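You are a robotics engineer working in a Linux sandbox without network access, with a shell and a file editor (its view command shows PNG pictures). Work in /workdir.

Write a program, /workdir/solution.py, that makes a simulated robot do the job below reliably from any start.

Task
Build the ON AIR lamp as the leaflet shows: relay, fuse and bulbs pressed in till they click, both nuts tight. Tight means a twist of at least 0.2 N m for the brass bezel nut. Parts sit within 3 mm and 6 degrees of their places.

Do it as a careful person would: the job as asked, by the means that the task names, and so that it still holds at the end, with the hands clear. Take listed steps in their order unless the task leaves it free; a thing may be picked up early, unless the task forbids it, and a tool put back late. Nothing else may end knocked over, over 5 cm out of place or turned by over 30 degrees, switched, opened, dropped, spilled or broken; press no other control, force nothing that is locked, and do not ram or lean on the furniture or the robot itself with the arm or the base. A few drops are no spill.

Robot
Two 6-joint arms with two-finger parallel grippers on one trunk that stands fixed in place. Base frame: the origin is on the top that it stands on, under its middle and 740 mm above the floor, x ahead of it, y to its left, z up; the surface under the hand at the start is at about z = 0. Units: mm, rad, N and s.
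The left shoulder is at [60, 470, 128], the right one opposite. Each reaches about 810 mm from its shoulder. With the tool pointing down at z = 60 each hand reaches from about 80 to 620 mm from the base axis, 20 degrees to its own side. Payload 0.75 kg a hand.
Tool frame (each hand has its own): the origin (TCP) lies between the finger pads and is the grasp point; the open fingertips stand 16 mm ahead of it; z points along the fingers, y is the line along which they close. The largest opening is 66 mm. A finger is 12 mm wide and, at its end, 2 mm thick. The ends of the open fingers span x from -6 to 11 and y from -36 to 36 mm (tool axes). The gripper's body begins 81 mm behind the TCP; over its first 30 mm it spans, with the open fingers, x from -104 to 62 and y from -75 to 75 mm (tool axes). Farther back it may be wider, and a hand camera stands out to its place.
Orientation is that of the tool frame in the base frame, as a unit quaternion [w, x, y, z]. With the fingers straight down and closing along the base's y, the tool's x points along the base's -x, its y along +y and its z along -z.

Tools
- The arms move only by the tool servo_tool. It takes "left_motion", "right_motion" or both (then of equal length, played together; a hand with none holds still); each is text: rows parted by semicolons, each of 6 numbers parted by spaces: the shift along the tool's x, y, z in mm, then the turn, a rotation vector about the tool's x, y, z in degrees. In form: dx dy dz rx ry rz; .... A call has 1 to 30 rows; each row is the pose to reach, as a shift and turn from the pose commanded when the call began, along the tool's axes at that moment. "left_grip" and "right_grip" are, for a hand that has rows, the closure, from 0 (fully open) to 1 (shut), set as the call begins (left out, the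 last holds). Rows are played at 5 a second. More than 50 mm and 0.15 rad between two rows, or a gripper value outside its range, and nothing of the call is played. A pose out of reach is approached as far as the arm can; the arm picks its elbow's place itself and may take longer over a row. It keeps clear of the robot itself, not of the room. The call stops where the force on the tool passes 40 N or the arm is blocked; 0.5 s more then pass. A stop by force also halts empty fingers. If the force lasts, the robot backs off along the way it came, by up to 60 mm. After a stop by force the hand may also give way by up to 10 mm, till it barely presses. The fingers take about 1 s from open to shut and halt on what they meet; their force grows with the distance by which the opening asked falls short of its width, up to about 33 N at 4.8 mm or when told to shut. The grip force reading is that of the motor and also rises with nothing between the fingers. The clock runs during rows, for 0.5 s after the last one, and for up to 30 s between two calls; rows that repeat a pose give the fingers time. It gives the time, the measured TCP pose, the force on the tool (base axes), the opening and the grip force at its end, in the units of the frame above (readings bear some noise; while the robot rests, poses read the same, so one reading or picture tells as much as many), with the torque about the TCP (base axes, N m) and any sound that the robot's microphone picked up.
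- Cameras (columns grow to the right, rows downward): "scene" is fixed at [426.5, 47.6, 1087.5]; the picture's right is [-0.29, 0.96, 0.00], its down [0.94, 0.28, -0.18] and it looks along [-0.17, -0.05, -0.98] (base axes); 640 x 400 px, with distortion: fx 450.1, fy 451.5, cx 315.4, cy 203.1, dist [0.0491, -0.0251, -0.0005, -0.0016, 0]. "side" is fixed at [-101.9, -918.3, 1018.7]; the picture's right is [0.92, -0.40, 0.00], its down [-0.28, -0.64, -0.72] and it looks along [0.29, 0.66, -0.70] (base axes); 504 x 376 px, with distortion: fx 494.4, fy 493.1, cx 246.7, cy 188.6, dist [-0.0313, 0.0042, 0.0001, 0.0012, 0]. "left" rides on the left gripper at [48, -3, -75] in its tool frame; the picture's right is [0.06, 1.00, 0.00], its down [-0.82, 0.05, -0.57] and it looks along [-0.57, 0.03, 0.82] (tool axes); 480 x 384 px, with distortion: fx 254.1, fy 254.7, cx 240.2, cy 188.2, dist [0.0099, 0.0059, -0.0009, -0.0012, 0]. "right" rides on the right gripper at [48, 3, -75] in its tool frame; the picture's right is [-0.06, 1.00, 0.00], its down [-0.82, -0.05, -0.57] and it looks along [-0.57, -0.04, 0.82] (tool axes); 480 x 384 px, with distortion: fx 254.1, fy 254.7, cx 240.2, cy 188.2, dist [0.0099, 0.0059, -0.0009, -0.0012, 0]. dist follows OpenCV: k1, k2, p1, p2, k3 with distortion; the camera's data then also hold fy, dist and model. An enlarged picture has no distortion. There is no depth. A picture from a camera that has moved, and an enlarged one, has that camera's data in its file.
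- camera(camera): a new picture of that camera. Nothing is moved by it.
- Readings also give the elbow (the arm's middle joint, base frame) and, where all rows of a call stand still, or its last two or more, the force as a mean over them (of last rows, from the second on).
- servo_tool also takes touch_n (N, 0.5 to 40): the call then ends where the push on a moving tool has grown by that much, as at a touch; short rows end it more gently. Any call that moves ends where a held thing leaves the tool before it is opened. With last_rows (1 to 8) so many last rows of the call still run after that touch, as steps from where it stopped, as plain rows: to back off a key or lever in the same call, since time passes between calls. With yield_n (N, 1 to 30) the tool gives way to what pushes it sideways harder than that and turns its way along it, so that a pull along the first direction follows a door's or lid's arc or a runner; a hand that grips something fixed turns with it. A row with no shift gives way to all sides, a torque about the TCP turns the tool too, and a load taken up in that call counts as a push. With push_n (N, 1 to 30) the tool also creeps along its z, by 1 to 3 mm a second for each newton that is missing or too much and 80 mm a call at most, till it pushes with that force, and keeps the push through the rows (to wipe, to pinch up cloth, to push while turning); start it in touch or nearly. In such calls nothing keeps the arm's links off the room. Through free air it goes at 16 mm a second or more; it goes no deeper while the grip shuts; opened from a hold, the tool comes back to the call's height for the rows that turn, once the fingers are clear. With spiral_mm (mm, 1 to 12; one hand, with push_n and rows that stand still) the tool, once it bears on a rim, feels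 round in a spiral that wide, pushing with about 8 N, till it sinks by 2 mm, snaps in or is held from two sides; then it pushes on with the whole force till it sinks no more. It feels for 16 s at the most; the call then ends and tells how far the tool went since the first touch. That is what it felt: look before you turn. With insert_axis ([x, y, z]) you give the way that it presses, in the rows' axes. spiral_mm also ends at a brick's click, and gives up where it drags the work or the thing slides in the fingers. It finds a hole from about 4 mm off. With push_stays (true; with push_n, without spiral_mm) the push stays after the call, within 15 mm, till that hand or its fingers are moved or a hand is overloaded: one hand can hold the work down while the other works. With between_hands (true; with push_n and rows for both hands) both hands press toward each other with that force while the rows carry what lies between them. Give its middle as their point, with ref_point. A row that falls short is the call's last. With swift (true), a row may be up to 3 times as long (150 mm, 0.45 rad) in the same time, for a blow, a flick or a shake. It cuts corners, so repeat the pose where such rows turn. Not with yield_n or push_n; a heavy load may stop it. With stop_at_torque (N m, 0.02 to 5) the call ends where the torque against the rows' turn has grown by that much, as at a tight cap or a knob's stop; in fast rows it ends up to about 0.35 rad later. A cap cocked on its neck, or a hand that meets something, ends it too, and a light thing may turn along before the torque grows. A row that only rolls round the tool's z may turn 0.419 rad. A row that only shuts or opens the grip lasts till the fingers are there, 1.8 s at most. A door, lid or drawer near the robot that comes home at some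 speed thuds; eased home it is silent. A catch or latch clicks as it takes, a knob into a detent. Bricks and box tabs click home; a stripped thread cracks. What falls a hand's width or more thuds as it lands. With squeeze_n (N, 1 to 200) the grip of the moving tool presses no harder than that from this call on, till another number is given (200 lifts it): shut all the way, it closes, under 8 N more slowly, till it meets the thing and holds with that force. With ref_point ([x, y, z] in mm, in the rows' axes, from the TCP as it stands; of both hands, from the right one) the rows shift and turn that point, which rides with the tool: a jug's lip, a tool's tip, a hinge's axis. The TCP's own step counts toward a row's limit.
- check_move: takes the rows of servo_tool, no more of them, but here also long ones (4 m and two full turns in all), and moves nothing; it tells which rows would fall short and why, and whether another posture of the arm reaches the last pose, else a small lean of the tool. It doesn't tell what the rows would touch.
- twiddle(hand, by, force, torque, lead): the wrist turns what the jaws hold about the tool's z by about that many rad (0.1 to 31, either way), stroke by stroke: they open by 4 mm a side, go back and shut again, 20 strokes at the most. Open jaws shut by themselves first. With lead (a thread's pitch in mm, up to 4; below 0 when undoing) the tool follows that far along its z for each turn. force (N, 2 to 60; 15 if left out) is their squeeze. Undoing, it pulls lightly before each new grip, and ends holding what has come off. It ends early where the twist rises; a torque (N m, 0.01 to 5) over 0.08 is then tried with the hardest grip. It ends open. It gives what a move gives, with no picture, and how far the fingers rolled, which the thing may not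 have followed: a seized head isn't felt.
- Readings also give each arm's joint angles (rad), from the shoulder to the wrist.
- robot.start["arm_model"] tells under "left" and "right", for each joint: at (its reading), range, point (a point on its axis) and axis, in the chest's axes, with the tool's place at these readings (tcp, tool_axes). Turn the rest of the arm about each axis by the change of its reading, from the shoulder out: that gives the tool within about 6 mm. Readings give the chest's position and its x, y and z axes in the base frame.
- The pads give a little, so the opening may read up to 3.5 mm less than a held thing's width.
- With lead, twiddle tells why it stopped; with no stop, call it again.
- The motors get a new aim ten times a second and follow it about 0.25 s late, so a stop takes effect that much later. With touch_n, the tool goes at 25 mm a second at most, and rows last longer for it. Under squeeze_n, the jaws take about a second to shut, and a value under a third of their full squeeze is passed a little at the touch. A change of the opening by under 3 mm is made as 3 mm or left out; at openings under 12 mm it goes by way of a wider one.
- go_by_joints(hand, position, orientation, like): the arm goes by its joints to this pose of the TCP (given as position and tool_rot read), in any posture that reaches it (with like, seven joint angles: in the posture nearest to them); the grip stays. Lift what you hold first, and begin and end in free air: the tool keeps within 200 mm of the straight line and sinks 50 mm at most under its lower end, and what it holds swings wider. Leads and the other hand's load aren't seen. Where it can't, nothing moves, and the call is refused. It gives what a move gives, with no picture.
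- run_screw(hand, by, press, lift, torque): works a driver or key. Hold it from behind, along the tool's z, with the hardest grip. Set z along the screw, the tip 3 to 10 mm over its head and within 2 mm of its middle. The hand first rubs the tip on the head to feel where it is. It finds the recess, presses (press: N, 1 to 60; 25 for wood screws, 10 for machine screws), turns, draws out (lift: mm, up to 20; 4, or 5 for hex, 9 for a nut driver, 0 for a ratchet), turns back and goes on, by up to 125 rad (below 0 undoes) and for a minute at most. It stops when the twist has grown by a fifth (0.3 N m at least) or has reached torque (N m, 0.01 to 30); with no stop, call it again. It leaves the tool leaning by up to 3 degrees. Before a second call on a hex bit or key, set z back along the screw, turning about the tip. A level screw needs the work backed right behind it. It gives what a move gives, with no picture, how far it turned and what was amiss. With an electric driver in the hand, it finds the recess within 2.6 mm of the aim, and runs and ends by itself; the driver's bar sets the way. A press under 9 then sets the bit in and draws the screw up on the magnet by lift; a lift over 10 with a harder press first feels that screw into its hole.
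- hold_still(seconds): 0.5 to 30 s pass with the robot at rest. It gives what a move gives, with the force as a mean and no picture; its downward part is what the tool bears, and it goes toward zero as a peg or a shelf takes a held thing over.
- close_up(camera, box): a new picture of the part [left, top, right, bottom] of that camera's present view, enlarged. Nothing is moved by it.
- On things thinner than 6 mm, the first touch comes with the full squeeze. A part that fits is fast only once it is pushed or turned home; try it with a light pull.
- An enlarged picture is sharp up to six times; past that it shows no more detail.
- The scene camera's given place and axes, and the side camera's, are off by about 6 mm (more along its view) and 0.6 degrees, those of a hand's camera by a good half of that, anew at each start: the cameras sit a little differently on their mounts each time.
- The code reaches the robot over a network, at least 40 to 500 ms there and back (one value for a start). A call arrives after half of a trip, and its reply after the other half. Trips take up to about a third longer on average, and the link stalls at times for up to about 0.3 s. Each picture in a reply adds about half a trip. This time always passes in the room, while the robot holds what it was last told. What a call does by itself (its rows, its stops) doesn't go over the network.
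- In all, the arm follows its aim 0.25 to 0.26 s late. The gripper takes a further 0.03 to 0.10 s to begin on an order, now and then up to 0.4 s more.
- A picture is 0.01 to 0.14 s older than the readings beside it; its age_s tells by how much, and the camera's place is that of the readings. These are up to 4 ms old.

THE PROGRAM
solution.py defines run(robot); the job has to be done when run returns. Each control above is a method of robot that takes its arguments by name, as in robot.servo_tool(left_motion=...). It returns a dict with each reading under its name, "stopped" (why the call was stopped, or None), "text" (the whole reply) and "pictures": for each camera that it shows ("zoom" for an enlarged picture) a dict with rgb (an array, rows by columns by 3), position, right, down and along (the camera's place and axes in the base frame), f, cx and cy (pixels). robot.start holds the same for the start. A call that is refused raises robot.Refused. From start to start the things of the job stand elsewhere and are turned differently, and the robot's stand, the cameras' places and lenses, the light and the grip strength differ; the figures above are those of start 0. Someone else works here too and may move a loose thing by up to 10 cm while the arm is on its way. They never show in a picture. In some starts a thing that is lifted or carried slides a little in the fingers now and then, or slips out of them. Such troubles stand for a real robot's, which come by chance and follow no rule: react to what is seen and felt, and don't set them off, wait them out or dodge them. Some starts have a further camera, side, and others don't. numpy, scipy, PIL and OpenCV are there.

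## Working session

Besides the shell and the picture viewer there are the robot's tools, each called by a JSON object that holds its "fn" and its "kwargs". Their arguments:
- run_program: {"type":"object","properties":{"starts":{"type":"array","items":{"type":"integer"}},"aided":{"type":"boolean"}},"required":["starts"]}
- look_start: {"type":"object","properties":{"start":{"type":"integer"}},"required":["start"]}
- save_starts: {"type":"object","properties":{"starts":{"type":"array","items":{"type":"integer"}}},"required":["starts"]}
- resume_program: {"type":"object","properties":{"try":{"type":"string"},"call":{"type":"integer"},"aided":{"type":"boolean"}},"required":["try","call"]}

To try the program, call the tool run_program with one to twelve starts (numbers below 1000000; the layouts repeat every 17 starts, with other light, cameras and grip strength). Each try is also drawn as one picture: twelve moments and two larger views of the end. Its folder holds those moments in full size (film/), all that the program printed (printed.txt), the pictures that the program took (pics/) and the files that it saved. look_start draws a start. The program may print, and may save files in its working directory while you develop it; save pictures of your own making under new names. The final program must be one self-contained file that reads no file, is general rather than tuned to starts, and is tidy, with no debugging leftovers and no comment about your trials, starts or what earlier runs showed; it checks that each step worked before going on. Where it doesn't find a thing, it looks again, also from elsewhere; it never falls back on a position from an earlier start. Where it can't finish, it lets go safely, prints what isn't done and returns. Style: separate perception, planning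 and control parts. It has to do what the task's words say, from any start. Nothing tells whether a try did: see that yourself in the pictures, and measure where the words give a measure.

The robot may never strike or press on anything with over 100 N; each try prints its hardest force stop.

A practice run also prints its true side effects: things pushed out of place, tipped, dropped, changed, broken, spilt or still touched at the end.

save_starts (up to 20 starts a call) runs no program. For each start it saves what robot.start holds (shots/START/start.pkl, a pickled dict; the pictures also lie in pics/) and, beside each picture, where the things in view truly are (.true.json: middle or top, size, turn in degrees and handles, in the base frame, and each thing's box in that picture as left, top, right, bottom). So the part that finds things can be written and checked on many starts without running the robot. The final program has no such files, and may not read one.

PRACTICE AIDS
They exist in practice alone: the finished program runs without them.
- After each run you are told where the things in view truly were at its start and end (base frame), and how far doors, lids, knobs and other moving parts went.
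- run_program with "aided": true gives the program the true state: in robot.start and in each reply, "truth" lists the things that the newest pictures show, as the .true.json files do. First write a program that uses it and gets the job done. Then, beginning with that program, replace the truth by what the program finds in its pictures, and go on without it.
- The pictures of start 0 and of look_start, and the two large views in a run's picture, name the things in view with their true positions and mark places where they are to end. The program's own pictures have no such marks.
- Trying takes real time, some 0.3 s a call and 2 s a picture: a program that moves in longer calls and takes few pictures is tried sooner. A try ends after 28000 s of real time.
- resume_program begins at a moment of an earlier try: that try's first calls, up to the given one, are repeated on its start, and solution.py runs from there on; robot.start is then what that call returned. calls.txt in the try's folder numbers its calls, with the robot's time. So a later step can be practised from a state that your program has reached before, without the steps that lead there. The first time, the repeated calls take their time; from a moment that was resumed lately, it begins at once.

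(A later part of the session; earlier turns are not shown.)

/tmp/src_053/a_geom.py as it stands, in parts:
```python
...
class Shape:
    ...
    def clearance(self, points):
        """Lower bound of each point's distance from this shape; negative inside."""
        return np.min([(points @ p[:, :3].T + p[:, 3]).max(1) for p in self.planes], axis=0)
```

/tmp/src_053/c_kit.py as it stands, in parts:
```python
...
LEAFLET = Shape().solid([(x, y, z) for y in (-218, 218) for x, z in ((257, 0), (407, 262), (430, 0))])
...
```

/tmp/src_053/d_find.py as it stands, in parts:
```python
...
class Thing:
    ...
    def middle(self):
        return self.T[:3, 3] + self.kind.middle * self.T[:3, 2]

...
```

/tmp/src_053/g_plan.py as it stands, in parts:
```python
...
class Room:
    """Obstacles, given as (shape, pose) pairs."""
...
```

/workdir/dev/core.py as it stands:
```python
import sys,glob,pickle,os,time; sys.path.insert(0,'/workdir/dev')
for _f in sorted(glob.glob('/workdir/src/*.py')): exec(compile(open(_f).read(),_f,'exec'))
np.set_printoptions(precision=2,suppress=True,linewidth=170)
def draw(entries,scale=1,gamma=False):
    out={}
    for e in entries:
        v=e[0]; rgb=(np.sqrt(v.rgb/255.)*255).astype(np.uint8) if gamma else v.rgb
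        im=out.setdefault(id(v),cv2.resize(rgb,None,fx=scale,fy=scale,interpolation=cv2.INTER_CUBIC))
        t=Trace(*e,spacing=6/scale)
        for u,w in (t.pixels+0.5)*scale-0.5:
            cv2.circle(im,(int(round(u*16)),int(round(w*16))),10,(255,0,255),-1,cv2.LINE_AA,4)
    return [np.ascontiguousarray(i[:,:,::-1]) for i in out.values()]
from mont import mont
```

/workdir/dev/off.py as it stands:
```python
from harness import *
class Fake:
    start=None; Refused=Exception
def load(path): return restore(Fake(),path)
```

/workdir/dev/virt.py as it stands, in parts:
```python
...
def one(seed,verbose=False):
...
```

```bash
cd /workdir; cat src/i_skills.py
```

```text
# ======================================================================================
# Control, part 3: taking, laying down, inserting, pressing and screwing on.
# ======================================================================================

HOME = 1.3  # A part that is seen less than this over its seat is down on it.
TOO_DEEP = 3.0  # A held part that seems this far under its seat has moved in the fingers.
CLICK_FORCES = (12, 18, 24, 30)
NUT_OPENING, NUT_TIPS = 35.0, 5.5  # The fingertips stay this high over the nut's seat, to clear the lenses.
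ROLL_RANGE, PITCH = 165.0, 1.0
SNUG, TIGHT = 0.12, 0.32  # N m


def along(direction, distance, T):
    return shift(*distance * direction) @ T


class Grasp:
    """A part in a hand; held is that part in the tool frame, origin the tool's pose where it was taken."""

    def __init__(self, take, put, part, held):
        self.arm, self.hold, self.opening, self.put = take.arm, take.hold, take.opening, put
        self.part, self.held, self.origin, self.touched = part, held, take.arm.tool, False

    @property
    def placed(self):
        return self.held.at(self.arm.tool @ self.held.T)


class Worker:
    """Carries out the legs that the planner gives, with one arm at a time."""

    def __init__(self, bench):
        self.bench, self.rig = bench, bench.rig
        self.grasp, self.arm = None, None

    def planner(self, part, without=None):
        return Planner(self.rig.arms, self.bench.others(without), self.bench.heaps, part)

    def plan(self, part, seat):
        """The next leg that takes a part toward its seat; a loose thing in the way is laid aside first."""
        goal = self.bench.place_of(seat)
        leg = self.planner(part).plan(goal)
        if leg is None:
            self.make_room(part, goal)
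            leg = self.planner(part).plan(goal)
        if leg is None:
            raise Setback(f"the {part} cannot be taken where it lies")
        dev_plan(part, leg)  # DEV
        return leg

    def make_room(self, part, goal):
        """Lays aside the one loose thing, if there is one, without which a part could be brought to its goal."""
        points = (part.middle, goal[:3, 3])
        loose = [thing for thing in self.bench.others(part)[1:] if not (thing.fitted or thing.seat)]
        nearest = [thing for reach in (25, 50, 100) for point in points for thing in near(loose, point, reach)]
        for thing in dict.fromkeys(nearest):
            leg = self.planner(part, thing).plan(goal) and self.planner(thing).aside(points)
            if leg:
                views = self.examine(thing, leg)
                take, put = self.planner(thing).aside(points) or leg
                dev_plan(thing, (take, put, False))  # DEV
                self.take(thing, take, put, views)
                return self.lay_down(put)

    def nearest_arm(self, part):
        return min(self.rig.arms, key=lambda arm: np.linalg.norm(arm.shoulder - part.middle))

    def employ(self, arm):
        self.bench.employ(arm)
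        self.arm = arm
        return arm

    def examine(self, part, leg):
        """Measures a loose part with the arm that is likely to take it or, if that one has no view, with the other."""
        arm = leg[0].arm if leg else self.nearest_arm(part)
        with contextlib.suppress(OutOfView):
            return self.bench.examine(self.employ(arm), part)
        return self.bench.examine(self.employ(next(other for other in self.rig.arms if other is not arm)), part)

    def hover(self, tool, height, opening=None):
        """Brings the tool to about this height over a pose; the fingers first close to an opening if it is tight."""
        arm, space = self.arm, self.bench.space()
        stops = space.raised(arm, tool, height) or space.raised(arm, tool, max(height - 20, 26))
        if not stops:
            raise Setback("a pose is out of reach")
        if opening is not None and not space.free(arm.calibration.tool(stops[0]), mitten(round(arm.width)), 6):
            self.rig.grip(arm, opening)
        self.bench.travel(arm, stops[0], self.grasp)

    def rise(self, direction=UP):
        """Draws the tool straight away, and a held frame clear off the studs; then on as far as the arm reaches."""
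        arm, start, straight = self.arm, self.arm.tool, 18.0
        if self.grasp and self.grasp.part.kind in FRAMES:
            bottom = self.grasp.placed.T[:3, 3]
            if ground(bottom, self.bench.things[1:2]) > MAT_TOP:
                straight = max(straight, STUD_TOP + 8 - bottom[2])
        path = [arm.calibration.joints(along(direction, step, start))
                for step in [1.5, 4, *np.linspace(10, straight, int(straight / 9))]]
        path = [q for q in path if q is not None]
        path += self.bench.space().raised(arm, along(direction, straight, start), 27)
        self.rig.follow(arm, path or [arm.q], free=False)
        self.rig.resume(arm)

    def take(self, part, take, put, views):
        """Closes the fingers on a part and lifts it."""
        arm, bench, rig = self.employ(take.arm), self.bench, self.rig
        part.tried.append(take.manner)
        self.hover(take.tool, 45, take.opening)
        bench.open_hand(arm)
        view, screens = bench.look(arm), near(bench.others(part), part.middle, 250)
        seen, _ = fit_thing(part.at(take.T), [view] + views, screens, (1.0, 1.0, 2.0))
        _, last = fit_thing(seen, [view], screens, (0.3, 0.3, 0.5))
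        dev_fit("hover", part.at(take.T), seen, judge(seen, last, view, screens), [view], screens)  # DEV
        if last.count > 30 and judge(seen, last, view, screens) < 0.4:
            raise Setback(f"the {part} has moved")
        bench.watch_things(view, part, [seen])
        tool = seen.T @ take.hold.G
        rig.glide(arm, along(way_out(tool), 20, tool), grip=take.opening)
        rig.settle(arm, along(way_out(tool), 20, tool), 1.2 if take.gap > 3 else 0.6, (0, 0, 12))
        rig.glide(arm, tool, stride=6, free=False)
        rig.settle(arm, tool, 0.7, (0, 0, 12), (1, 1, 1, 0.3, 0.3, 0.3), tries=4)
        held = part.at(inverse(arm.tool) @ seen.T)
        held.T[1, 3] += (inverse(take.hold.G) - held.T)[1] @ (0, 0, part.kind.middle, 1)
        off = to_vector(inverse(tool) @ arm.tool)[:3]  # DEV
        rig.grip(arm, 0)
        dev_note("grasp off", off, "closed", arm.width, take.hold.width)  # DEV
        if not -4 < arm.width - take.hold.width < 2.5:
            rig.grip(arm, take.opening)
            raise Setback(f"the fingers missed the {part}")
        self.grasp = Grasp(take, put, part, held)
        self.rise(way_out(tool))
        bench.in_hand(self.grasp)

    def present(self, goal, height):
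        """Carries the held part to this height over a pose; gives the pose that it will have there, and a view."""
        grasp = self.grasp
        hold = Hold(inverse(grasp.held.T), grasp.hold.width, grasp.hold.lean, 0.0)
        put = self.planner(grasp.part).put(self.arm, hold, goal)
        if put is None:
            slip = np.abs(to_vector(grasp.held.T @ grasp.hold.G))
            if slip[:3].max() > 3 or slip[3:].max() > 7:
                raise Setback(f"the {grasp.part} cannot be put down as it is held")
            put = Stance(self.arm, hold, nearest_alike(grasp.part, goal, grasp.put.T), grasp.put.gap, 0.0)
        self.hover(put.tool, height)
        grasp.opening = min(grasp.opening, put.opening)
        view = self.bench.in_hand(grasp)
        self.bench.watch_things(view, grasp.part, [grasp.placed])
        return put.T, view

    def release(self):
        """Takes the push off, opens the fingers and draws them away."""
        arm, grasp = self.arm, self.grasp
        grasp.part.T = grasp.placed.T
        self.rig.relax(arm)
        self.rig.grip(arm, max(grasp.opening, min(grasp.hold.width + 5, WIDEST)))
        self.grasp = None
        self.rise(way_out(arm.tool))

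    def set_down(self, tool):
        self.rig.glide(self.arm, along(UP, 3, tool), stride=10)
        self.rig.glide(self.arm, along(UP, -0.5, tool), free=False)
        self.release()

    def lay_down(self, put):
        T, _ = self.present(put.T, 35)
        self.set_down(T @ inverse(self.grasp.held.T))

    def put_back(self):
        """Lays the held part down where it was taken, however it sits in the fingers now."""
        grasp = self.grasp
        lowest = [apply(T, grasp.part.shape.cloud)[:, 2].min() for T in (grasp.part.T, grasp.origin @ grasp.held.T)]
        tool = along(UP, max(lowest[0] - lowest[1], 0), grasp.origin)
        self.hover(tool, 35)
        self.set_down(tool)

    def bring(self, part, seat):
        """Takes a part so that it can go into its seat, by way of a free spot where one hold cannot do it.

        One that stands in its socket already is left there, since a pull on it would lift the lamp.
        """
        for _ in range(4):
            views = self.examine(part, self.planner(part).plan(self.bench.place_of(seat)))
            if self.bench.stands_in(part, seat):
                part.seat = seat
                return
            take, put, last = self.plan(part, seat)
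            self.take(part, take, put, views)
            if last:
                return
            self.lay_down(put)
        raise Setback(f"the {part} could not be laid out for its last leg")

    def height_over(self, tool):
        """How high the held part is over where it would be with the tool at this pose."""
        return (self.grasp.placed.T - tool @ self.grasp.held.T)[2, 3]

    def beside(self, tool):
        """How far the held part is to the side of where it would be with the tool at this pose."""
        return (self.grasp.placed.T - tool @ self.grasp.held.T)[:2, 3]

    def dip(self, tool, entry, depth):
        """Lines the held part up just over its entry height, then lowers it by the shoulder joint alone,
        since every joint that turns adds its scatter."""
        arm, held = self.arm, self.grasp.held
        q = arm.joints(along(UP, entry, tool))
        tip, step = held.T[:3, 3], np.eye(6)[1] * 1e-3
        step = step / (apply(arm.calibration.tool(q), tip) - apply(arm.calibration.tool(q + step), tip))[2]
        start = arm.calibration.tool(q - 2.8 * step)
        turns = (0.3, 0.3, 0.2) if held.kind in PARTS else (1.2, 0.5, 2.8)
        self.rig.glide(arm, along(UP, 1.5, start), stride=6)
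        error = self.rig.settle(arm, start, 0.35 if held.kind in PINS else 0.45, tip, (1, 1, 0.4) + turns)
        if error > 4:
            raise Setback(f"something is in the way of the {held}")
        way = self.height_over(tool) - entry + depth
        self.rig.follow(arm, [arm.q + share * way * step for share in (0.25, 0.5, 0.75, 1)], free=False)
        dev_note("lined up", error, SETTLES[-1][0], "sunk", entry - self.height_over(tool), (self.grasp.placed.T - tool @ held.T)[:2, 3], arm.force)  # DEV

    def enter(self, tool, seat, depth):
        """Dips the held part into its seat; where it comes down beside its line and bears there, it is aimed anew."""
        aim = tool
        for _ in range(4):
            self.dip(aim, seat.entry, depth)
            miss = self.beside(tool)
            if np.linalg.norm(miss) < 1.0 or self.height_over(tool) < seat.entry - 2:
                return
            dev_note("aimed anew", miss)  # DEV
            aim = shift(*-0.6 * miss) @ aim

    def push(self, tool, force):
        """Pushes the held part straight down, on the line to where it would be with the tool at this pose."""
        self.rig.push(self.arm, along(UP, self.height_over(tool), tool), self.grasp.held.T[:3, 3], force)
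        dev_note("push", force, (self.grasp.placed.T - tool @ self.grasp.held.T)[:3, 3], self.arm.force)  # DEV

    def feel(self):
        """Feels round with the held part until it sinks."""
        self.rig.play(self.arm, [self.arm.aim] * 3, spiral_mm=3, push_n=8,
                      insert_axis=[float(v) for v in -self.arm.tool[2, :3]])

    def slip(self):
        """How far the held part has slid in the fingers since it was last measured; infinite if it is not seen."""
        before = self.grasp.held.T[:3, 3]
        try:
            self.bench.in_hand(self.grasp, learn=False)
        except Setback:
            return np.inf
        return np.linalg.norm(self.grasp.held.T[:3, 3] - before)

    def drive(self, tool, seat):
        """Gets a bulb, the fuse or the relay into its socket and pushes until it clicks.

        Tells whether the socket was felt to catch it.
        """
        self.enter(tool, seat, 3.5)
        for force in (7, 12):
            if self.height_over(tool) > seat.entry - 2:
                self.push(tool, force)
        if self.height_over(tool) > seat.entry - 2:
            self.feel()
            if not self.clicked(seat) and self.slip() > 1.5:
                return False
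        caught = False
        for force in CLICK_FORCES:
            if -1.0 < self.height_over(tool) < seat.entry - 2 and not self.clicked(seat):
                self.push(tool, force)
                caught |= 0 < self.height_over(tool) < seat.entry - 2 and np.linalg.norm(self.beside(tool)) < 1.5
        return caught

    def lower(self, tool, seat):
        """Lowers a frame, a lens or a nut in short stages; where it bears on a rim, it feels for the way in."""
        end, felt = THREAD if seat.kind is NUT else 0.0, False
        self.enter(tool, seat, 5.5)
        while (height := self.height_over(tool)) > end + 1.0:
            if height < seat.entry - 1.0:
                self.rig.glide(self.arm, along(UP, max(height - 7, end - 1.5), tool), stride=3.5, free=False)
            if height - self.height_over(tool) < 2.0:
                if felt or self.height_over(tool) < seat.safe:
                    break
                self.feel()
                felt = True

    def clicked(self, seat):
        return seat.kind in PINS and seat in self.rig.clicked

    def stays(self, seat, goal, caught):
        """Whether the held part is so far in its seat, which is at this pose, that it may be let go."""
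        if self.clicked(seat):
            return True
        unseen = self.slip() == np.inf
        off = (self.grasp.placed.T - goal)[:3, 3]
        if off[2] < -TOO_DEEP or unseen and seat.kind in PINS:
            if not caught:
                raise Setback(f"the {self.grasp.part} has moved in the fingers")
            return True
        return off[2] < (seat.entry - 1.5 if caught else seat.safe) and np.linalg.norm(off[:2]) < 6

    def insert(self, seat):
        """Puts the held part into its seat and lets go of it."""
        grasp, bench = self.grasp, self.bench
        self.rig.clicked.discard(seat)
        for _ in range(3):
            planned = bench.place_of(seat)
            T, view = self.present(planned, seat.entry + 17)
            goal = bench.sight_seat(seat, view, grasp.placed) @ inverse(planned) @ T
            tool, caught, grasp.touched = goal @ inverse(grasp.held.T), False, True
            if seat.kind in PINS:
                caught = self.drive(tool, seat)
            else:
                self.lower(tool, seat)
            dev_note("inserted", (grasp.placed.T - goal)[:3, 3], angle_between(grasp.placed.T[:3, 2], UP), self.arm.force, caught)  # DEV
            if self.stays(seat, goal, caught):
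                grasp.part.seat = seat
                return self.release()
            self.rise()
        raise Setback(f"the {grasp.part} does not go into its seat")

    def stand_over(self, part, point, tip, opening):
        """Brings an arm straight down over a point; gives the tool's pose at that point."""
        found = self.planner(part).upright(point, tip, opening, self.arm)
        if found is None:
            raise Setback(f"the {part} cannot be reached from above")
        self.employ(found[0])
        self.hover(found[1], 30, opening)
        self.rig.grip(self.arm, opening)
        return found[1]

    def press(self, part, seat, forces):
        """Presses on a part's top with shut fingers, harder and harder until it clicks."""
        rig, tip = self.rig, (2.5, 0, FINGERTIP)
        tool = self.stand_over(part, apply(part.T, (0, 0, part.kind.height)), tip, 0)
        arm = self.arm
        rig.glide(arm, along(UP, 4, tool), stride=8)
        rig.settle(arm, along(UP, 2.5, tool), 0.6, tip)
        rig.glide(arm, along(UP, -1.5, tool), stride=1.5, free=False)
        for force in forces:
            rig.push(arm, along(UP, apply(arm.tool - tool, tip)[2], tool), tip, force)
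            drift = apply(arm.tool - tool, tip)
            dev_note("pressed", force, drift, arm.force)  # DEV
            if self.clicked(seat) or np.linalg.norm(drift[:2]) > 3.5:
                break
        rig.relax(arm)
        self.rise()

    def screw(self, nut, seat):
        """Runs a nut down its stud stroke by stroke, centring on it anew each time, and tightens it."""
        rig, level = self.rig, self.bench.place_of(seat)[2, 3]
        self.stand_over(nut, np.r_[nut.T[:2, 3], level + NUT_TIPS], (0, 0, FINGERTIP), NUT_OPENING)
        arm = self.arm
        for _ in range(16):
            rig.roll(arm, -ROLL_RANGE - arm.roll, 23)
            self.centre_on(nut, seat, level + NUT_TIPS + FINGERTIP)
            rig.grip(arm, 0)
            if not self.holds_nut():
                raise Setback("the fingers missed the nut")
            t0 = arm.tool  # DEV
            stopped = rig.roll(arm, ROLL_RANGE - arm.roll, 14, stop_at_torque=SNUG)
            dev_note("stroke", arm.roll, arm.torque[2], arm.twist, arm.width, (arm.tool - t0)[:3, 3])  # DEV
            nut.T[2, 3] = max(nut.T[2, 3] - PITCH * (arm.roll + ROLL_RANGE) / 360, level)
            tight = (stopped or arm.twist > SNUG) and self.tighten()
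            rig.relax(arm)
            rig.grip(arm, NUT_OPENING)
            if tight:
                return self.rise()
        raise Setback("the nut does not get tight")

    def holds_nut(self):
        return 21 < self.arm.width < 27

    def centre_on(self, nut, seat, height):
        """Sets the open hand, at whatever roll it has, on a nut's axis with the tool at this height."""
        arm, point = self.arm, (0, 0, 12)

        def goal():
            return frame(np.r_[nut.T[:2, 3], height], -UP, arm.tool[:3, 1])
        if arm.tool[2, 3] > height + 10:
            self.bench.on_stud(arm, nut, seat)
            self.rig.glide(arm, along(UP, 16, goal()), stride=8)
            self.rig.settle(arm, along(UP, 16, goal()), 1.0, point)
            self.rig.glide(arm, goal(), stride=5, free=False)
        self.bench.on_stud(arm, nut, seat)
        self.rig.settle(arm, goal(), 0.6, point, (1, 1, 0.7, 0.4, 0.4, 0.01), tries=6)
        self.rig.relax(arm)
        dev_note("centred", SETTLES[-1][1], SETTLES[-1][0], (arm.tool - goal())[:3, 3])  # DEV

    def tighten(self):
        """Turns on in small steps until the twist of a tight nut is reached; tells whether it was."""
        arm, twists = self.arm, [0.0]
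        readings = []  # DEV
        while self.holds_nut() and arm.roll < ROLL_RANGE + 3 and len(twists) < 14 \
                and twists[-1] > 0.6 * max(twists) - 0.03:
            if self.rig.roll(arm, 2.0 if twists[-1] > 0.7 * TIGHT else 4.0, 2):
                break
            twists.append(arm.twist)
            readings.append(arm.torque[2])  # DEV
            if twists[-1] > TIGHT and arm.torque[2] > 0.87 * TIGHT:
                dev_note("tight", np.array(twists), np.array(readings))  # DEV
                return True
        dev_note("not tight", np.array(twists), np.array(readings))  # DEV
        return False

    def secure(self, part, seat):
        """Makes a part that stands in its seat fast there, and checks that it is."""
        arm = self.arm if self.arm.tool[2, 3] < 200 else self.nearest_arm(part)
        height = self.bench.inspect(self.employ(arm), part, seat)
        for attempt in range(3):
            silent = seat.kind in PINS and not self.clicked(seat)
            dev_note("height", height, "silent" if silent else "")  # DEV
            if seat.kind is NUT and (attempt == 0 or height > HOME):
                self.screw(part, seat)
            elif seat.kind in PINS and (silent or height > 2 * HOME):
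                self.press(part, seat, CLICK_FORCES + (35,) * attempt)
            elif seat.kind is LENS and height > HOME:
                self.press(part, seat, (4, 6 + 3 * attempt))
            else:
                break
            height = self.bench.inspect(self.arm, part, seat)
        if height > (HOME if seat.kind in PINS and not self.clicked(seat) else 2 * HOME):
            if seat.kind not in PINS + (NUT,):
                part.seat = None
            raise Setback(f"the {part} stands {height:.0f} mm too high")
        if seat.kind in PINS and not self.clicked(seat):
            print(f"The {part} is down in its socket and was pressed hard, but no click was heard.")
        place = self.bench.place_of(seat)
        part.T = frame(np.r_[part.T[:2, 3], place[2, 3]], UP, nearest_alike(part, part.T, place)[:3, 1])
        part.fitted = True

    def recover(self):
        """After a setback: lays down what is still held, and takes the hand up into free air."""
        arm = self.arm
        if arm is None:
            return
        self.rig.call("hold_still", seconds=0.5)
        if self.grasp and not self.grasp.part.seat and arm.width > 0.5 * self.grasp.hold.width:
            try:
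                self.rise()
                return self.put_back()
            except Setback as trouble:
                print(f"While putting a part back: {trouble}.")
        self.grasp = None
        self.rig.grip(arm, min(arm.width + 9, WIDEST))
        if arm.tool[2, 3] < 130:
            self.rise(way_out(arm.tool))
        self.rig.resume(arm)
```

```bash
cd /workdir; cat src/j_job.py src/c_kit.py
```

```text
# ======================================================================================
# The job.
# ======================================================================================

TRIES = 7
TROUBLES = (Setback, ValueError, IndexError, QhullError, cv2.error)  # All but the first: a fit that broke down.


class Job:
    """The leaflet's steps in their order; after a setback it looks again and goes on."""

    def __init__(self, robot):
        self.rig = Rig(robot)
        self.bench = Bench(self.rig)
        self.worker = Worker(self.bench)
        self.open_seats = [list(step) for step in STEPS]
        self.manners = {seat: [] for step in STEPS for seat in step}
        self.stale = True

    def attempt(self, action, *arguments):
        """Tells whether an action worked; if not, the hands are made free and the bench will be surveyed anew."""
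        try:
            action(*arguments)
            return True
        except TROUBLES as trouble:
            print(f"Setback: {trouble}.")
            if not isinstance(trouble, Setback): import traceback; print(traceback.format_exc())  # DEV
        self.stale = True
        for _ in range(3):
            try:
                self.worker.recover()
                break
            except TROUBLES as trouble:
                print(f"While freeing the hand: {trouble}.")
        return False

    def look_around(self):
        if self.stale:
            self.bench.survey()
            self.stale = False

    def prepare(self):
        for arm in self.rig.arms:
            self.rig.resume(arm)
        self.look_around()
        for arm in self.rig.arms:
            if not arm.calibration.proven:
                self.bench.calibrate(arm)

    def choose(self, seat, step):
        """The part for a seat. Like parts go to like seats in their order along the lamp."""
        self.look_around()
        for thing in self.bench.things:
            if thing.seat is seat:
                return thing
        if not self.bench.loose(seat):
            self.bench.survey()
        if not self.bench.loose(seat):
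            self.bench.search(seat)
        parts = sorted(self.bench.loose(seat), key=lambda part: part.middle[1])
        if not parts:
            raise Setback(f"no {seat} is in sight")
        rank = sum(other.kind is seat.kind and other.letter == seat.letter and other.T[1, 3] < seat.T[1, 3]
                   for other in step)
        return min(parts, key=lambda part: (not self.bench.stands_in(part, seat, 6), part.failures,
                                            abs(parts.index(part) - rank)))

    def fill(self, seat, step):
        part, self.rig.subject = self.choose(seat, step), seat
        print("SEAT", seat, seat.T[:2, 3], "t=%.0f" % self.rig.reply["time_s"])  # DEV
        if not part.seat:
            part.failures, part.tried = part.failures + 1, self.manners[seat]
            self.worker.bring(part, seat)
        if not part.seat:
            self.worker.insert(seat)
        self.worker.secure(part, seat)

    def complete(self, step):
        """Fills the seats of one step; tells whether all are filled."""
        failures = {seat: 0 for seat in step}
        while step:
            dev_checkpoint(self)  # DEV
            seat = min(step, key=lambda seat: failures[seat] // 2)
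            if failures[seat] >= TRIES:
                return False
            if self.attempt(self.fill, seat, step):
                step.remove(seat)
            else:
                failures[seat] += 1
        return True

    def withdraw(self):
        for arm in self.rig.arms:
            self.bench.park(arm)

    def run(self):
        if any(self.attempt(self.prepare) for _ in range(3)):
            all(self.complete(step) for step in self.open_seats)
        any(self.attempt(self.withdraw) for _ in range(3))
        missing = [str(seat) for step in self.open_seats for seat in step]
        print("Not done: " + ", ".join(missing) + "." if missing else "The lamp is built.")


def run(robot):
    Job(robot).run()


# ======================================================================================
# The kit. The world frame lies on the table under the middle of the lamp's base: x points
# away from the reader of the letters, y along the lamp toward the O, z up.
# ======================================================================================

MAT_TOP, BASE_TOP, STUD_TOP, HOLDER_TOP = 10.0, 26.0, 92.0, 24.0
MAT_CENTRE, MAT_HALF, MAT_COLOUR = (85.0, 0.0), (160.0, 400.0), (0.8, 1.0, 0.85)
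STUDS = (158.0, -158.0)
CELLS = (120.0, 72.0, 24.0, -24.0, -72.0, -120.0)
LETTER_CELLS = {"O": 120.0, "N": 72.0, "A": -24.0, "I": -72.0, "R": -120.0}
RELAY_SOCKET, FUSE_SOCKET = (12.0, 24.0), (-14.0, 24.0)
HOLDERS = [(185.0, side * y) for side in (1, -1) for y in (260.0, 310.0, 360.0)]
RELAY_HOLDER = (120.0, 235.0)
RAILS = ((203.0, 96.0), (203.0, -96.0))
LEAFLET = Shape().solid([(x, y, z) for y in (-218, 218) for x, z in ((257, 0), (407, 262), (430, 0))])
FLOOR = Shape().block((-400, 500), (-900, 900), (-50, 0)).block(
    *[(c - h, c + h) for c, h in zip(MAT_CENTRE, MAT_HALF)], (-10, MAT_TOP))


def make_board():
    """The mat with its holders and rails."""
    board = Shape().mark(rectangle(*MAT_HALF, MAT_TOP, MAT_CENTRE))
    for centre in HOLDERS:
        board.box(17, 17, MAT_TOP, HOLDER_TOP, centre).mark(ring(5.6, HOLDER_TOP, centre))
    board.box(17, 17, MAT_TOP, HOLDER_TOP, RELAY_HOLDER)
    for centre in RAILS:
        board.solid(np.vstack([rectangle(35, 4, z, centre) for z in (MAT_TOP, MAT_TOP + 8)]))
    return board


def make_base():
    base = Shape().box(40, 175, MAT_TOP, BASE_TOP)
    for y in LETTER_CELLS.values():
        base.mark(ring(8.1, BASE_TOP + 0.1, (0, y))).mark(ring(4.95, BASE_TOP + 0.1, (0, y)))
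    base.mark(ring(4.5, BASE_TOP, FUSE_SOCKET)).mark(rectangle(5.2, 7.2, BASE_TOP, RELAY_SOCKET))
    for y in STUDS:
        base.lathe([(2.8, BASE_TOP), (2.9, STUD_TOP - 1), (2.0, STUD_TOP)], (0, y), sides=12)
    return base


def make_grid():
    grid = Shape().box(29, 146, 0, 40)
    for y in CELLS:
        grid.mark(rectangle(25, 22, 40, (0, y)))
    for y in STUDS:
        grid.box(14, 12, 0, 43, (0, y)).mark(ring(3.65, 43, (0, y)))
    return grid


def make_bezel():
    bezel = Shape().box(29, 172, 0, 8)
    for y in LETTER_CELLS.values():
        bezel.mark(rectangle(22.4, 20.4, 8, (0, y)))
    for y in STUDS:
        bezel.mark(ring(3.7, 8, (0, y)))
    return bezel


# The letters as strokes through (up, right) points on the lens's face.
STROKES = {
    "O": [[(13, -3.9), (13, 3.9), (7.8, 9.1), (-7.8, 9.1), (-13, 3.9), (-13, -3.9), (-7.8, -9.1), (7.8, -9.1),
           (13, -3.9)]],
    "N": [[(-13, -9.1), (13, -9.1), (-13, 9.1), (13, 9.1)]],
    "A": [[(-12.6, -10.2), (13, 0), (-12.6, 10.2)], [(-4.7, -6), (-4.7, 6)]],
    "I": [[(13, 0), (-13, 0)]],
    "R": [[(-13, -7.7), (13, -7.7), (13, 3.9), (9.1, 8.6), (3.4, 8.6), (-0.4, 3.9), (-0.4, -7.7)],
          [(-0.4, 1.5), (-13, 9.1)]]}
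FACE_SCALE, FACE_HALF = 10, 17
FLANGE_BOTTOM, FLANGE_TOP, LENS_TOP, LETTER_TOP = 6.5, 9.4, 20.5, 22.0


def letter_mask(letter):
    """The letter as a picture; rows run along the lens's x, columns along its y."""
    mask = np.zeros((2 * FACE_HALF * FACE_SCALE + 1,) * 2, np.uint8)
    for stroke in STROKES[letter]:
        points = np.array(stroke, float) * (1, -1)
            along = unit(b - a)
            across = 2.35 * along[::-1] * (1, -1)
            a, b = a - 2.1 * along, b + 2.1 * along
            corners = (np.array([a + across, b + across, b - across, a - across]) + FACE_HALF) * FACE_SCALE
            cv2.fillConvexPoly(mask, np.round(corners[:, ::-1]).astype(np.int32), 1)
    return mask


def make_lens(letter=None):
    lens = Shape().box(24.3, 20.7, 0, FLANGE_BOTTOM).box(27.4, 23.4, FLANGE_BOTTOM, FLANGE_TOP)
    lens.box(20.8, 18.6, FLANGE_TOP, LENS_TOP)
    if letter:
        for contour in cv2.findContours(letter_mask(letter), cv2.RETR_LIST, cv2.CHAIN_APPROX_NONE)[0]:
            outline = cv2.approxPolyDP(contour, 5, True)[:, 0, ::-1] / FACE_SCALE - FACE_HALF
            lens.mark(np.c_[outline, np.full(len(outline), LETTER_TOP)])
    return lens


def make_bulb():
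    bulb = Shape().lathe([(4.6, 0), (4.6, 8)]).lathe([(7, 8), (7, 16)])
    return bulb.lathe([(7, 16), (9.05, 21.1), (9.05, 31), (7.3, 35.5), (3.6, 38.1), (0.5, 38.7)])


def make_fuse():
    return Shape().lathe([(3.5, 0), (4.25, 0.8), (4.25, 8.7)]).lathe([(7.05, 8.7), (7.05, 27.7), (6, 28.8)])


def make_relay():
    return Shape().rounded(4.7, 6.9, 0, 10, 0.8).rounded(8.5, 11, 9, 35, 1.2)


def make_nut():
    return Shape().lathe([(6.3, 0), (6.3, 4)]).lathe([(12.6, 4), (12.6, 13)]).mark(ring(3.25, 13))


class Kind:
    """A kind of part. Its frame lies at the end that goes in first, with z up when it is fitted."""

    def __init__(self, name, shape, count, middle, colours=(), rests=(), period=360.0):
        """middle is the height of its body's middle; rests are (turn, that middle's height, odds) as it may lie."""
        self.name, self.shape, self.count, self.middle = name, shape, count, middle
        self.colours, self.rests, self.period = colours, rests, period
        self.height = max(corners[:, 2].max() for corners in shape.corners)


BOARD = Kind("board", make_board(), 1, 20.0)
BASE = Kind("base", make_base(), 1, 20.0, period=180.0)
GRID = Kind("grid", make_grid(), 1, 20.0, (), [(turn(), 20, 1)], 180.0)
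BEZEL = Kind("bezel", make_bezel(), 1, 4.0, (), [(turn(), 4, 1)])
BULB = Kind("bulb", make_bulb(), 5, 26.5, ("white",), [(turn(y=90), 9, 1), (turn(), 28, 0.85)], 0.0)
FUSE = Kind("fuse", make_fuse(), 1, 19.0, ("orange",),
            [(turn(y=90), 7, 1), (turn(), 19, 0.85), (turn(y=180), 10, 0.85)], 0.0)
RELAY = Kind("relay", make_relay(), 1, 22.0, ("blue",),
             [(turn(y=90), 8.5, 1), (turn(x=90), 11, 1), (turn(), 22, 0.85), (turn(y=180), 13, 0.9)], 180.0)
NUT = Kind("nut", make_nut(), 2, 8.5, ("brass", "white"),
           [(turn(), 8.5, 1), (turn(y=180), 4.5, 0.95), (turn(y=90), 12.6, 0.9), (turn(y=40), 8, 0.85)], 0.0)
LENS = Kind("lens", make_lens(), 5, 15.0, ("red",), [(turn(), 15, 1)], 180.0)
LETTERED = {letter: make_lens(letter) for letter in STROKES}
LETTER_MASKS = {letter: letter_mask(letter) for letter in STROKES}
PINS, PARTS, FRAMES = (RELAY, FUSE, BULB), (LENS, RELAY, FUSE, NUT, BULB), (BASE, GRID, BEZEL)


class Seat:
    """Where a part belongs: a pose on the base or, for a lens, on the grid.

    The part begins to enter at the height entry over that pose, and it stays there by itself from the height safe.
    """

    def __init__(self, kind, place, entry, safe, letter=None):
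        self.kind, self.T, self.entry, self.safe, self.letter = kind, shift(*place), entry, safe, letter
        self.carrier = GRID if kind is LENS else BASE

    def __str__(self):
        return f"{self.kind.name} {self.letter}" if self.letter else self.kind.name


# The leaflet's steps. Within one the order is free; inner places come first, as they are harder to reach.
STEPS = [[Seat(RELAY, (*RELAY_SOCKET, BASE_TOP - 9), 9, 6), Seat(FUSE, (*FUSE_SOCKET, BASE_TOP - 8.7), 8.7, 5)],
         [Seat(BULB, (0, LETTER_CELLS[letter], BASE_TOP - 8), 8, 4.5) for letter in "ANIOR"],
         [Seat(GRID, (0, 0, BASE_TOP), STUD_TOP - BASE_TOP, 4)],
         [Seat(LENS, (0, LETTER_CELLS[letter], 40 - FLANGE_BOTTOM), FLANGE_BOTTOM, 4, letter) for letter in "ANIOR"],
         [Seat(BEZEL, (0, 0, BASE_TOP + 43), STUD_TOP - BASE_TOP - 43, 4)],
         [Seat(NUT, (0, y, BASE_TOP + 51), STUD_TOP - BASE_TOP - 51, 10) for y in STUDS]]
THREAD = 6.0  # A nut slides down its stud to this height over its seat.


def ground(point, things=()):
    """The height of the table, the mat or the highest of these frames under a point."""
    z = MAT_TOP if (np.abs(np.asarray(point[:2]) - MAT_CENTRE) < MAT_HALF).all() else 0.0
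    for thing in things:
        corner = thing.shape.corners[0].max(0)
        if thing.kind in FRAMES and (np.abs(apply(inverse(thing.T), point)[:2]) < corner[:2]).all():
            z = max(z, thing.T[2, 3] + corner[2])
    return z
```

```bash
cd /workdir/dev; cat > tv.py <<'EOF'
from virt import *
import sys
for seed in map(int,sys.argv[1:]):
    job=one(seed)
    b=job.bench
    for t in b.things[2:]:
        if not t.fitted and t.failures>=3:
            others=[o for o in b.things if o is not t]
            d=sorted((Room([(o.shape,o.T)]).clearance(t.shape,t.T,40),str(o)) for o in others)[:3]
            print('  ',t,t.middle.round(),'axis',t.T[:3,2].round(2),'near',[(round(float(a),1),n) for a,n in d],'leaflet',round(float(Room([(LEAFLET,np.eye(4))]).clearance(t.shape,t.T,80))),'sh',[round(float(np.linalg.norm((t.middle-a.shoulder)[:2]))) for a in b.rig.arms],flush=True)
EOF
(python tv.py 1002 1014 1028 1034 1040 > /tmp/tv1.txt 2>&1 &) ; python tv.py 1021 1023 1024 1025 1009 > /tmp/tv2.txt 2>&1; sleep 20; cut -c1-220 /tmp/tv1.txt /tmp/tv2.txt
```

```text
1002 040_start1073/ 86s 3 stopovers 
1021 032_start5/ck0 78s 3 stopovers the nut cannot be taken where it lies.x8 | Not done: nut.x1
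   nut [ 249. -270.    8.] axis [-0.01  0.01  1.  ] near [(33.6, 'board'), (40.0, 'base'), (40.0, 'bezel')] leaflet 39 sh [834, 502]
1023 033_start46/ck 98s 2 stopovers the nut cannot be taken where it lies.x8 | Not done: nut.x1
   nut [ 234. -197.   15.] axis [-0.  0. -1.] near [(33.9, 'board'), (40.0, 'base'), (40.0, 'bezel')] leaflet 11 sh [762, 526]
1024 040_start1041/ 55s 3 stopovers 
1025 046_start2007/ 80s 3 stopovers 
1009 046_start2006/ 58s 4 stopovers 
```

```bash
cd /workdir; pgrep -af "tv.py|virt.py"; cut -c1-220 /tmp/tv1.txt /tmp/tv2.txt; ls -d runs/* | tail -4; head -c 600 solution.py; wc -l solution.py; diff -q solution.py /tmp/sol_053.py
```

```text
1002 040_start1073/ 86s 3 stopovers 
1021 032_start5/ck0 78s 3 stopovers the nut cannot be taken where it lies.x8 | Not done: nut.x1
   nut [ 249. -270.    8.] axis [-0.01  0.01  1.  ] near [(33.6, 'board'), (40.0, 'base'), (40.0, 'bezel')] leaflet 39 sh [834, 502]
1023 033_start46/ck 98s 2 stopovers the nut cannot be taken where it lies.x8 | Not done: nut.x1
   nut [ 234. -197.   15.] axis [-0.  0. -1.] near [(33.9, 'board'), (40.0, 'base'), (40.0, 'bezel')] leaflet 11 sh [762, 526]
1024 040_start1041/ 55s 3 stopovers 
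1025 046_start2007/ 80s 3 stopovers 
1009 046_start2006/ 58s 4 stopovers 
runs/051_start227
runs/052_start225
runs/053_start206
runs/053_start209
"""Builds the ON AIR lamp: relay and fuse, bulbs, grid, letter lenses, bezel, and the two nuts.

Perception fits the kit's shapes to the edges in the pictures, both to find the parts and to learn where
the soft arms truly are. Planning chooses holds and free ways. Control moves the arms and does the steps;
each step is checked by sight, sound or feel, and after a setback the bench is looked over anew.
"""
import contextlib
import functools
import itertools

import cv2
import numpy as np
from scipy.optimize import linprog
from scipy.spatial import ConvexHull, QhullError
from scipy.spatial.trans2726 solution.py
```

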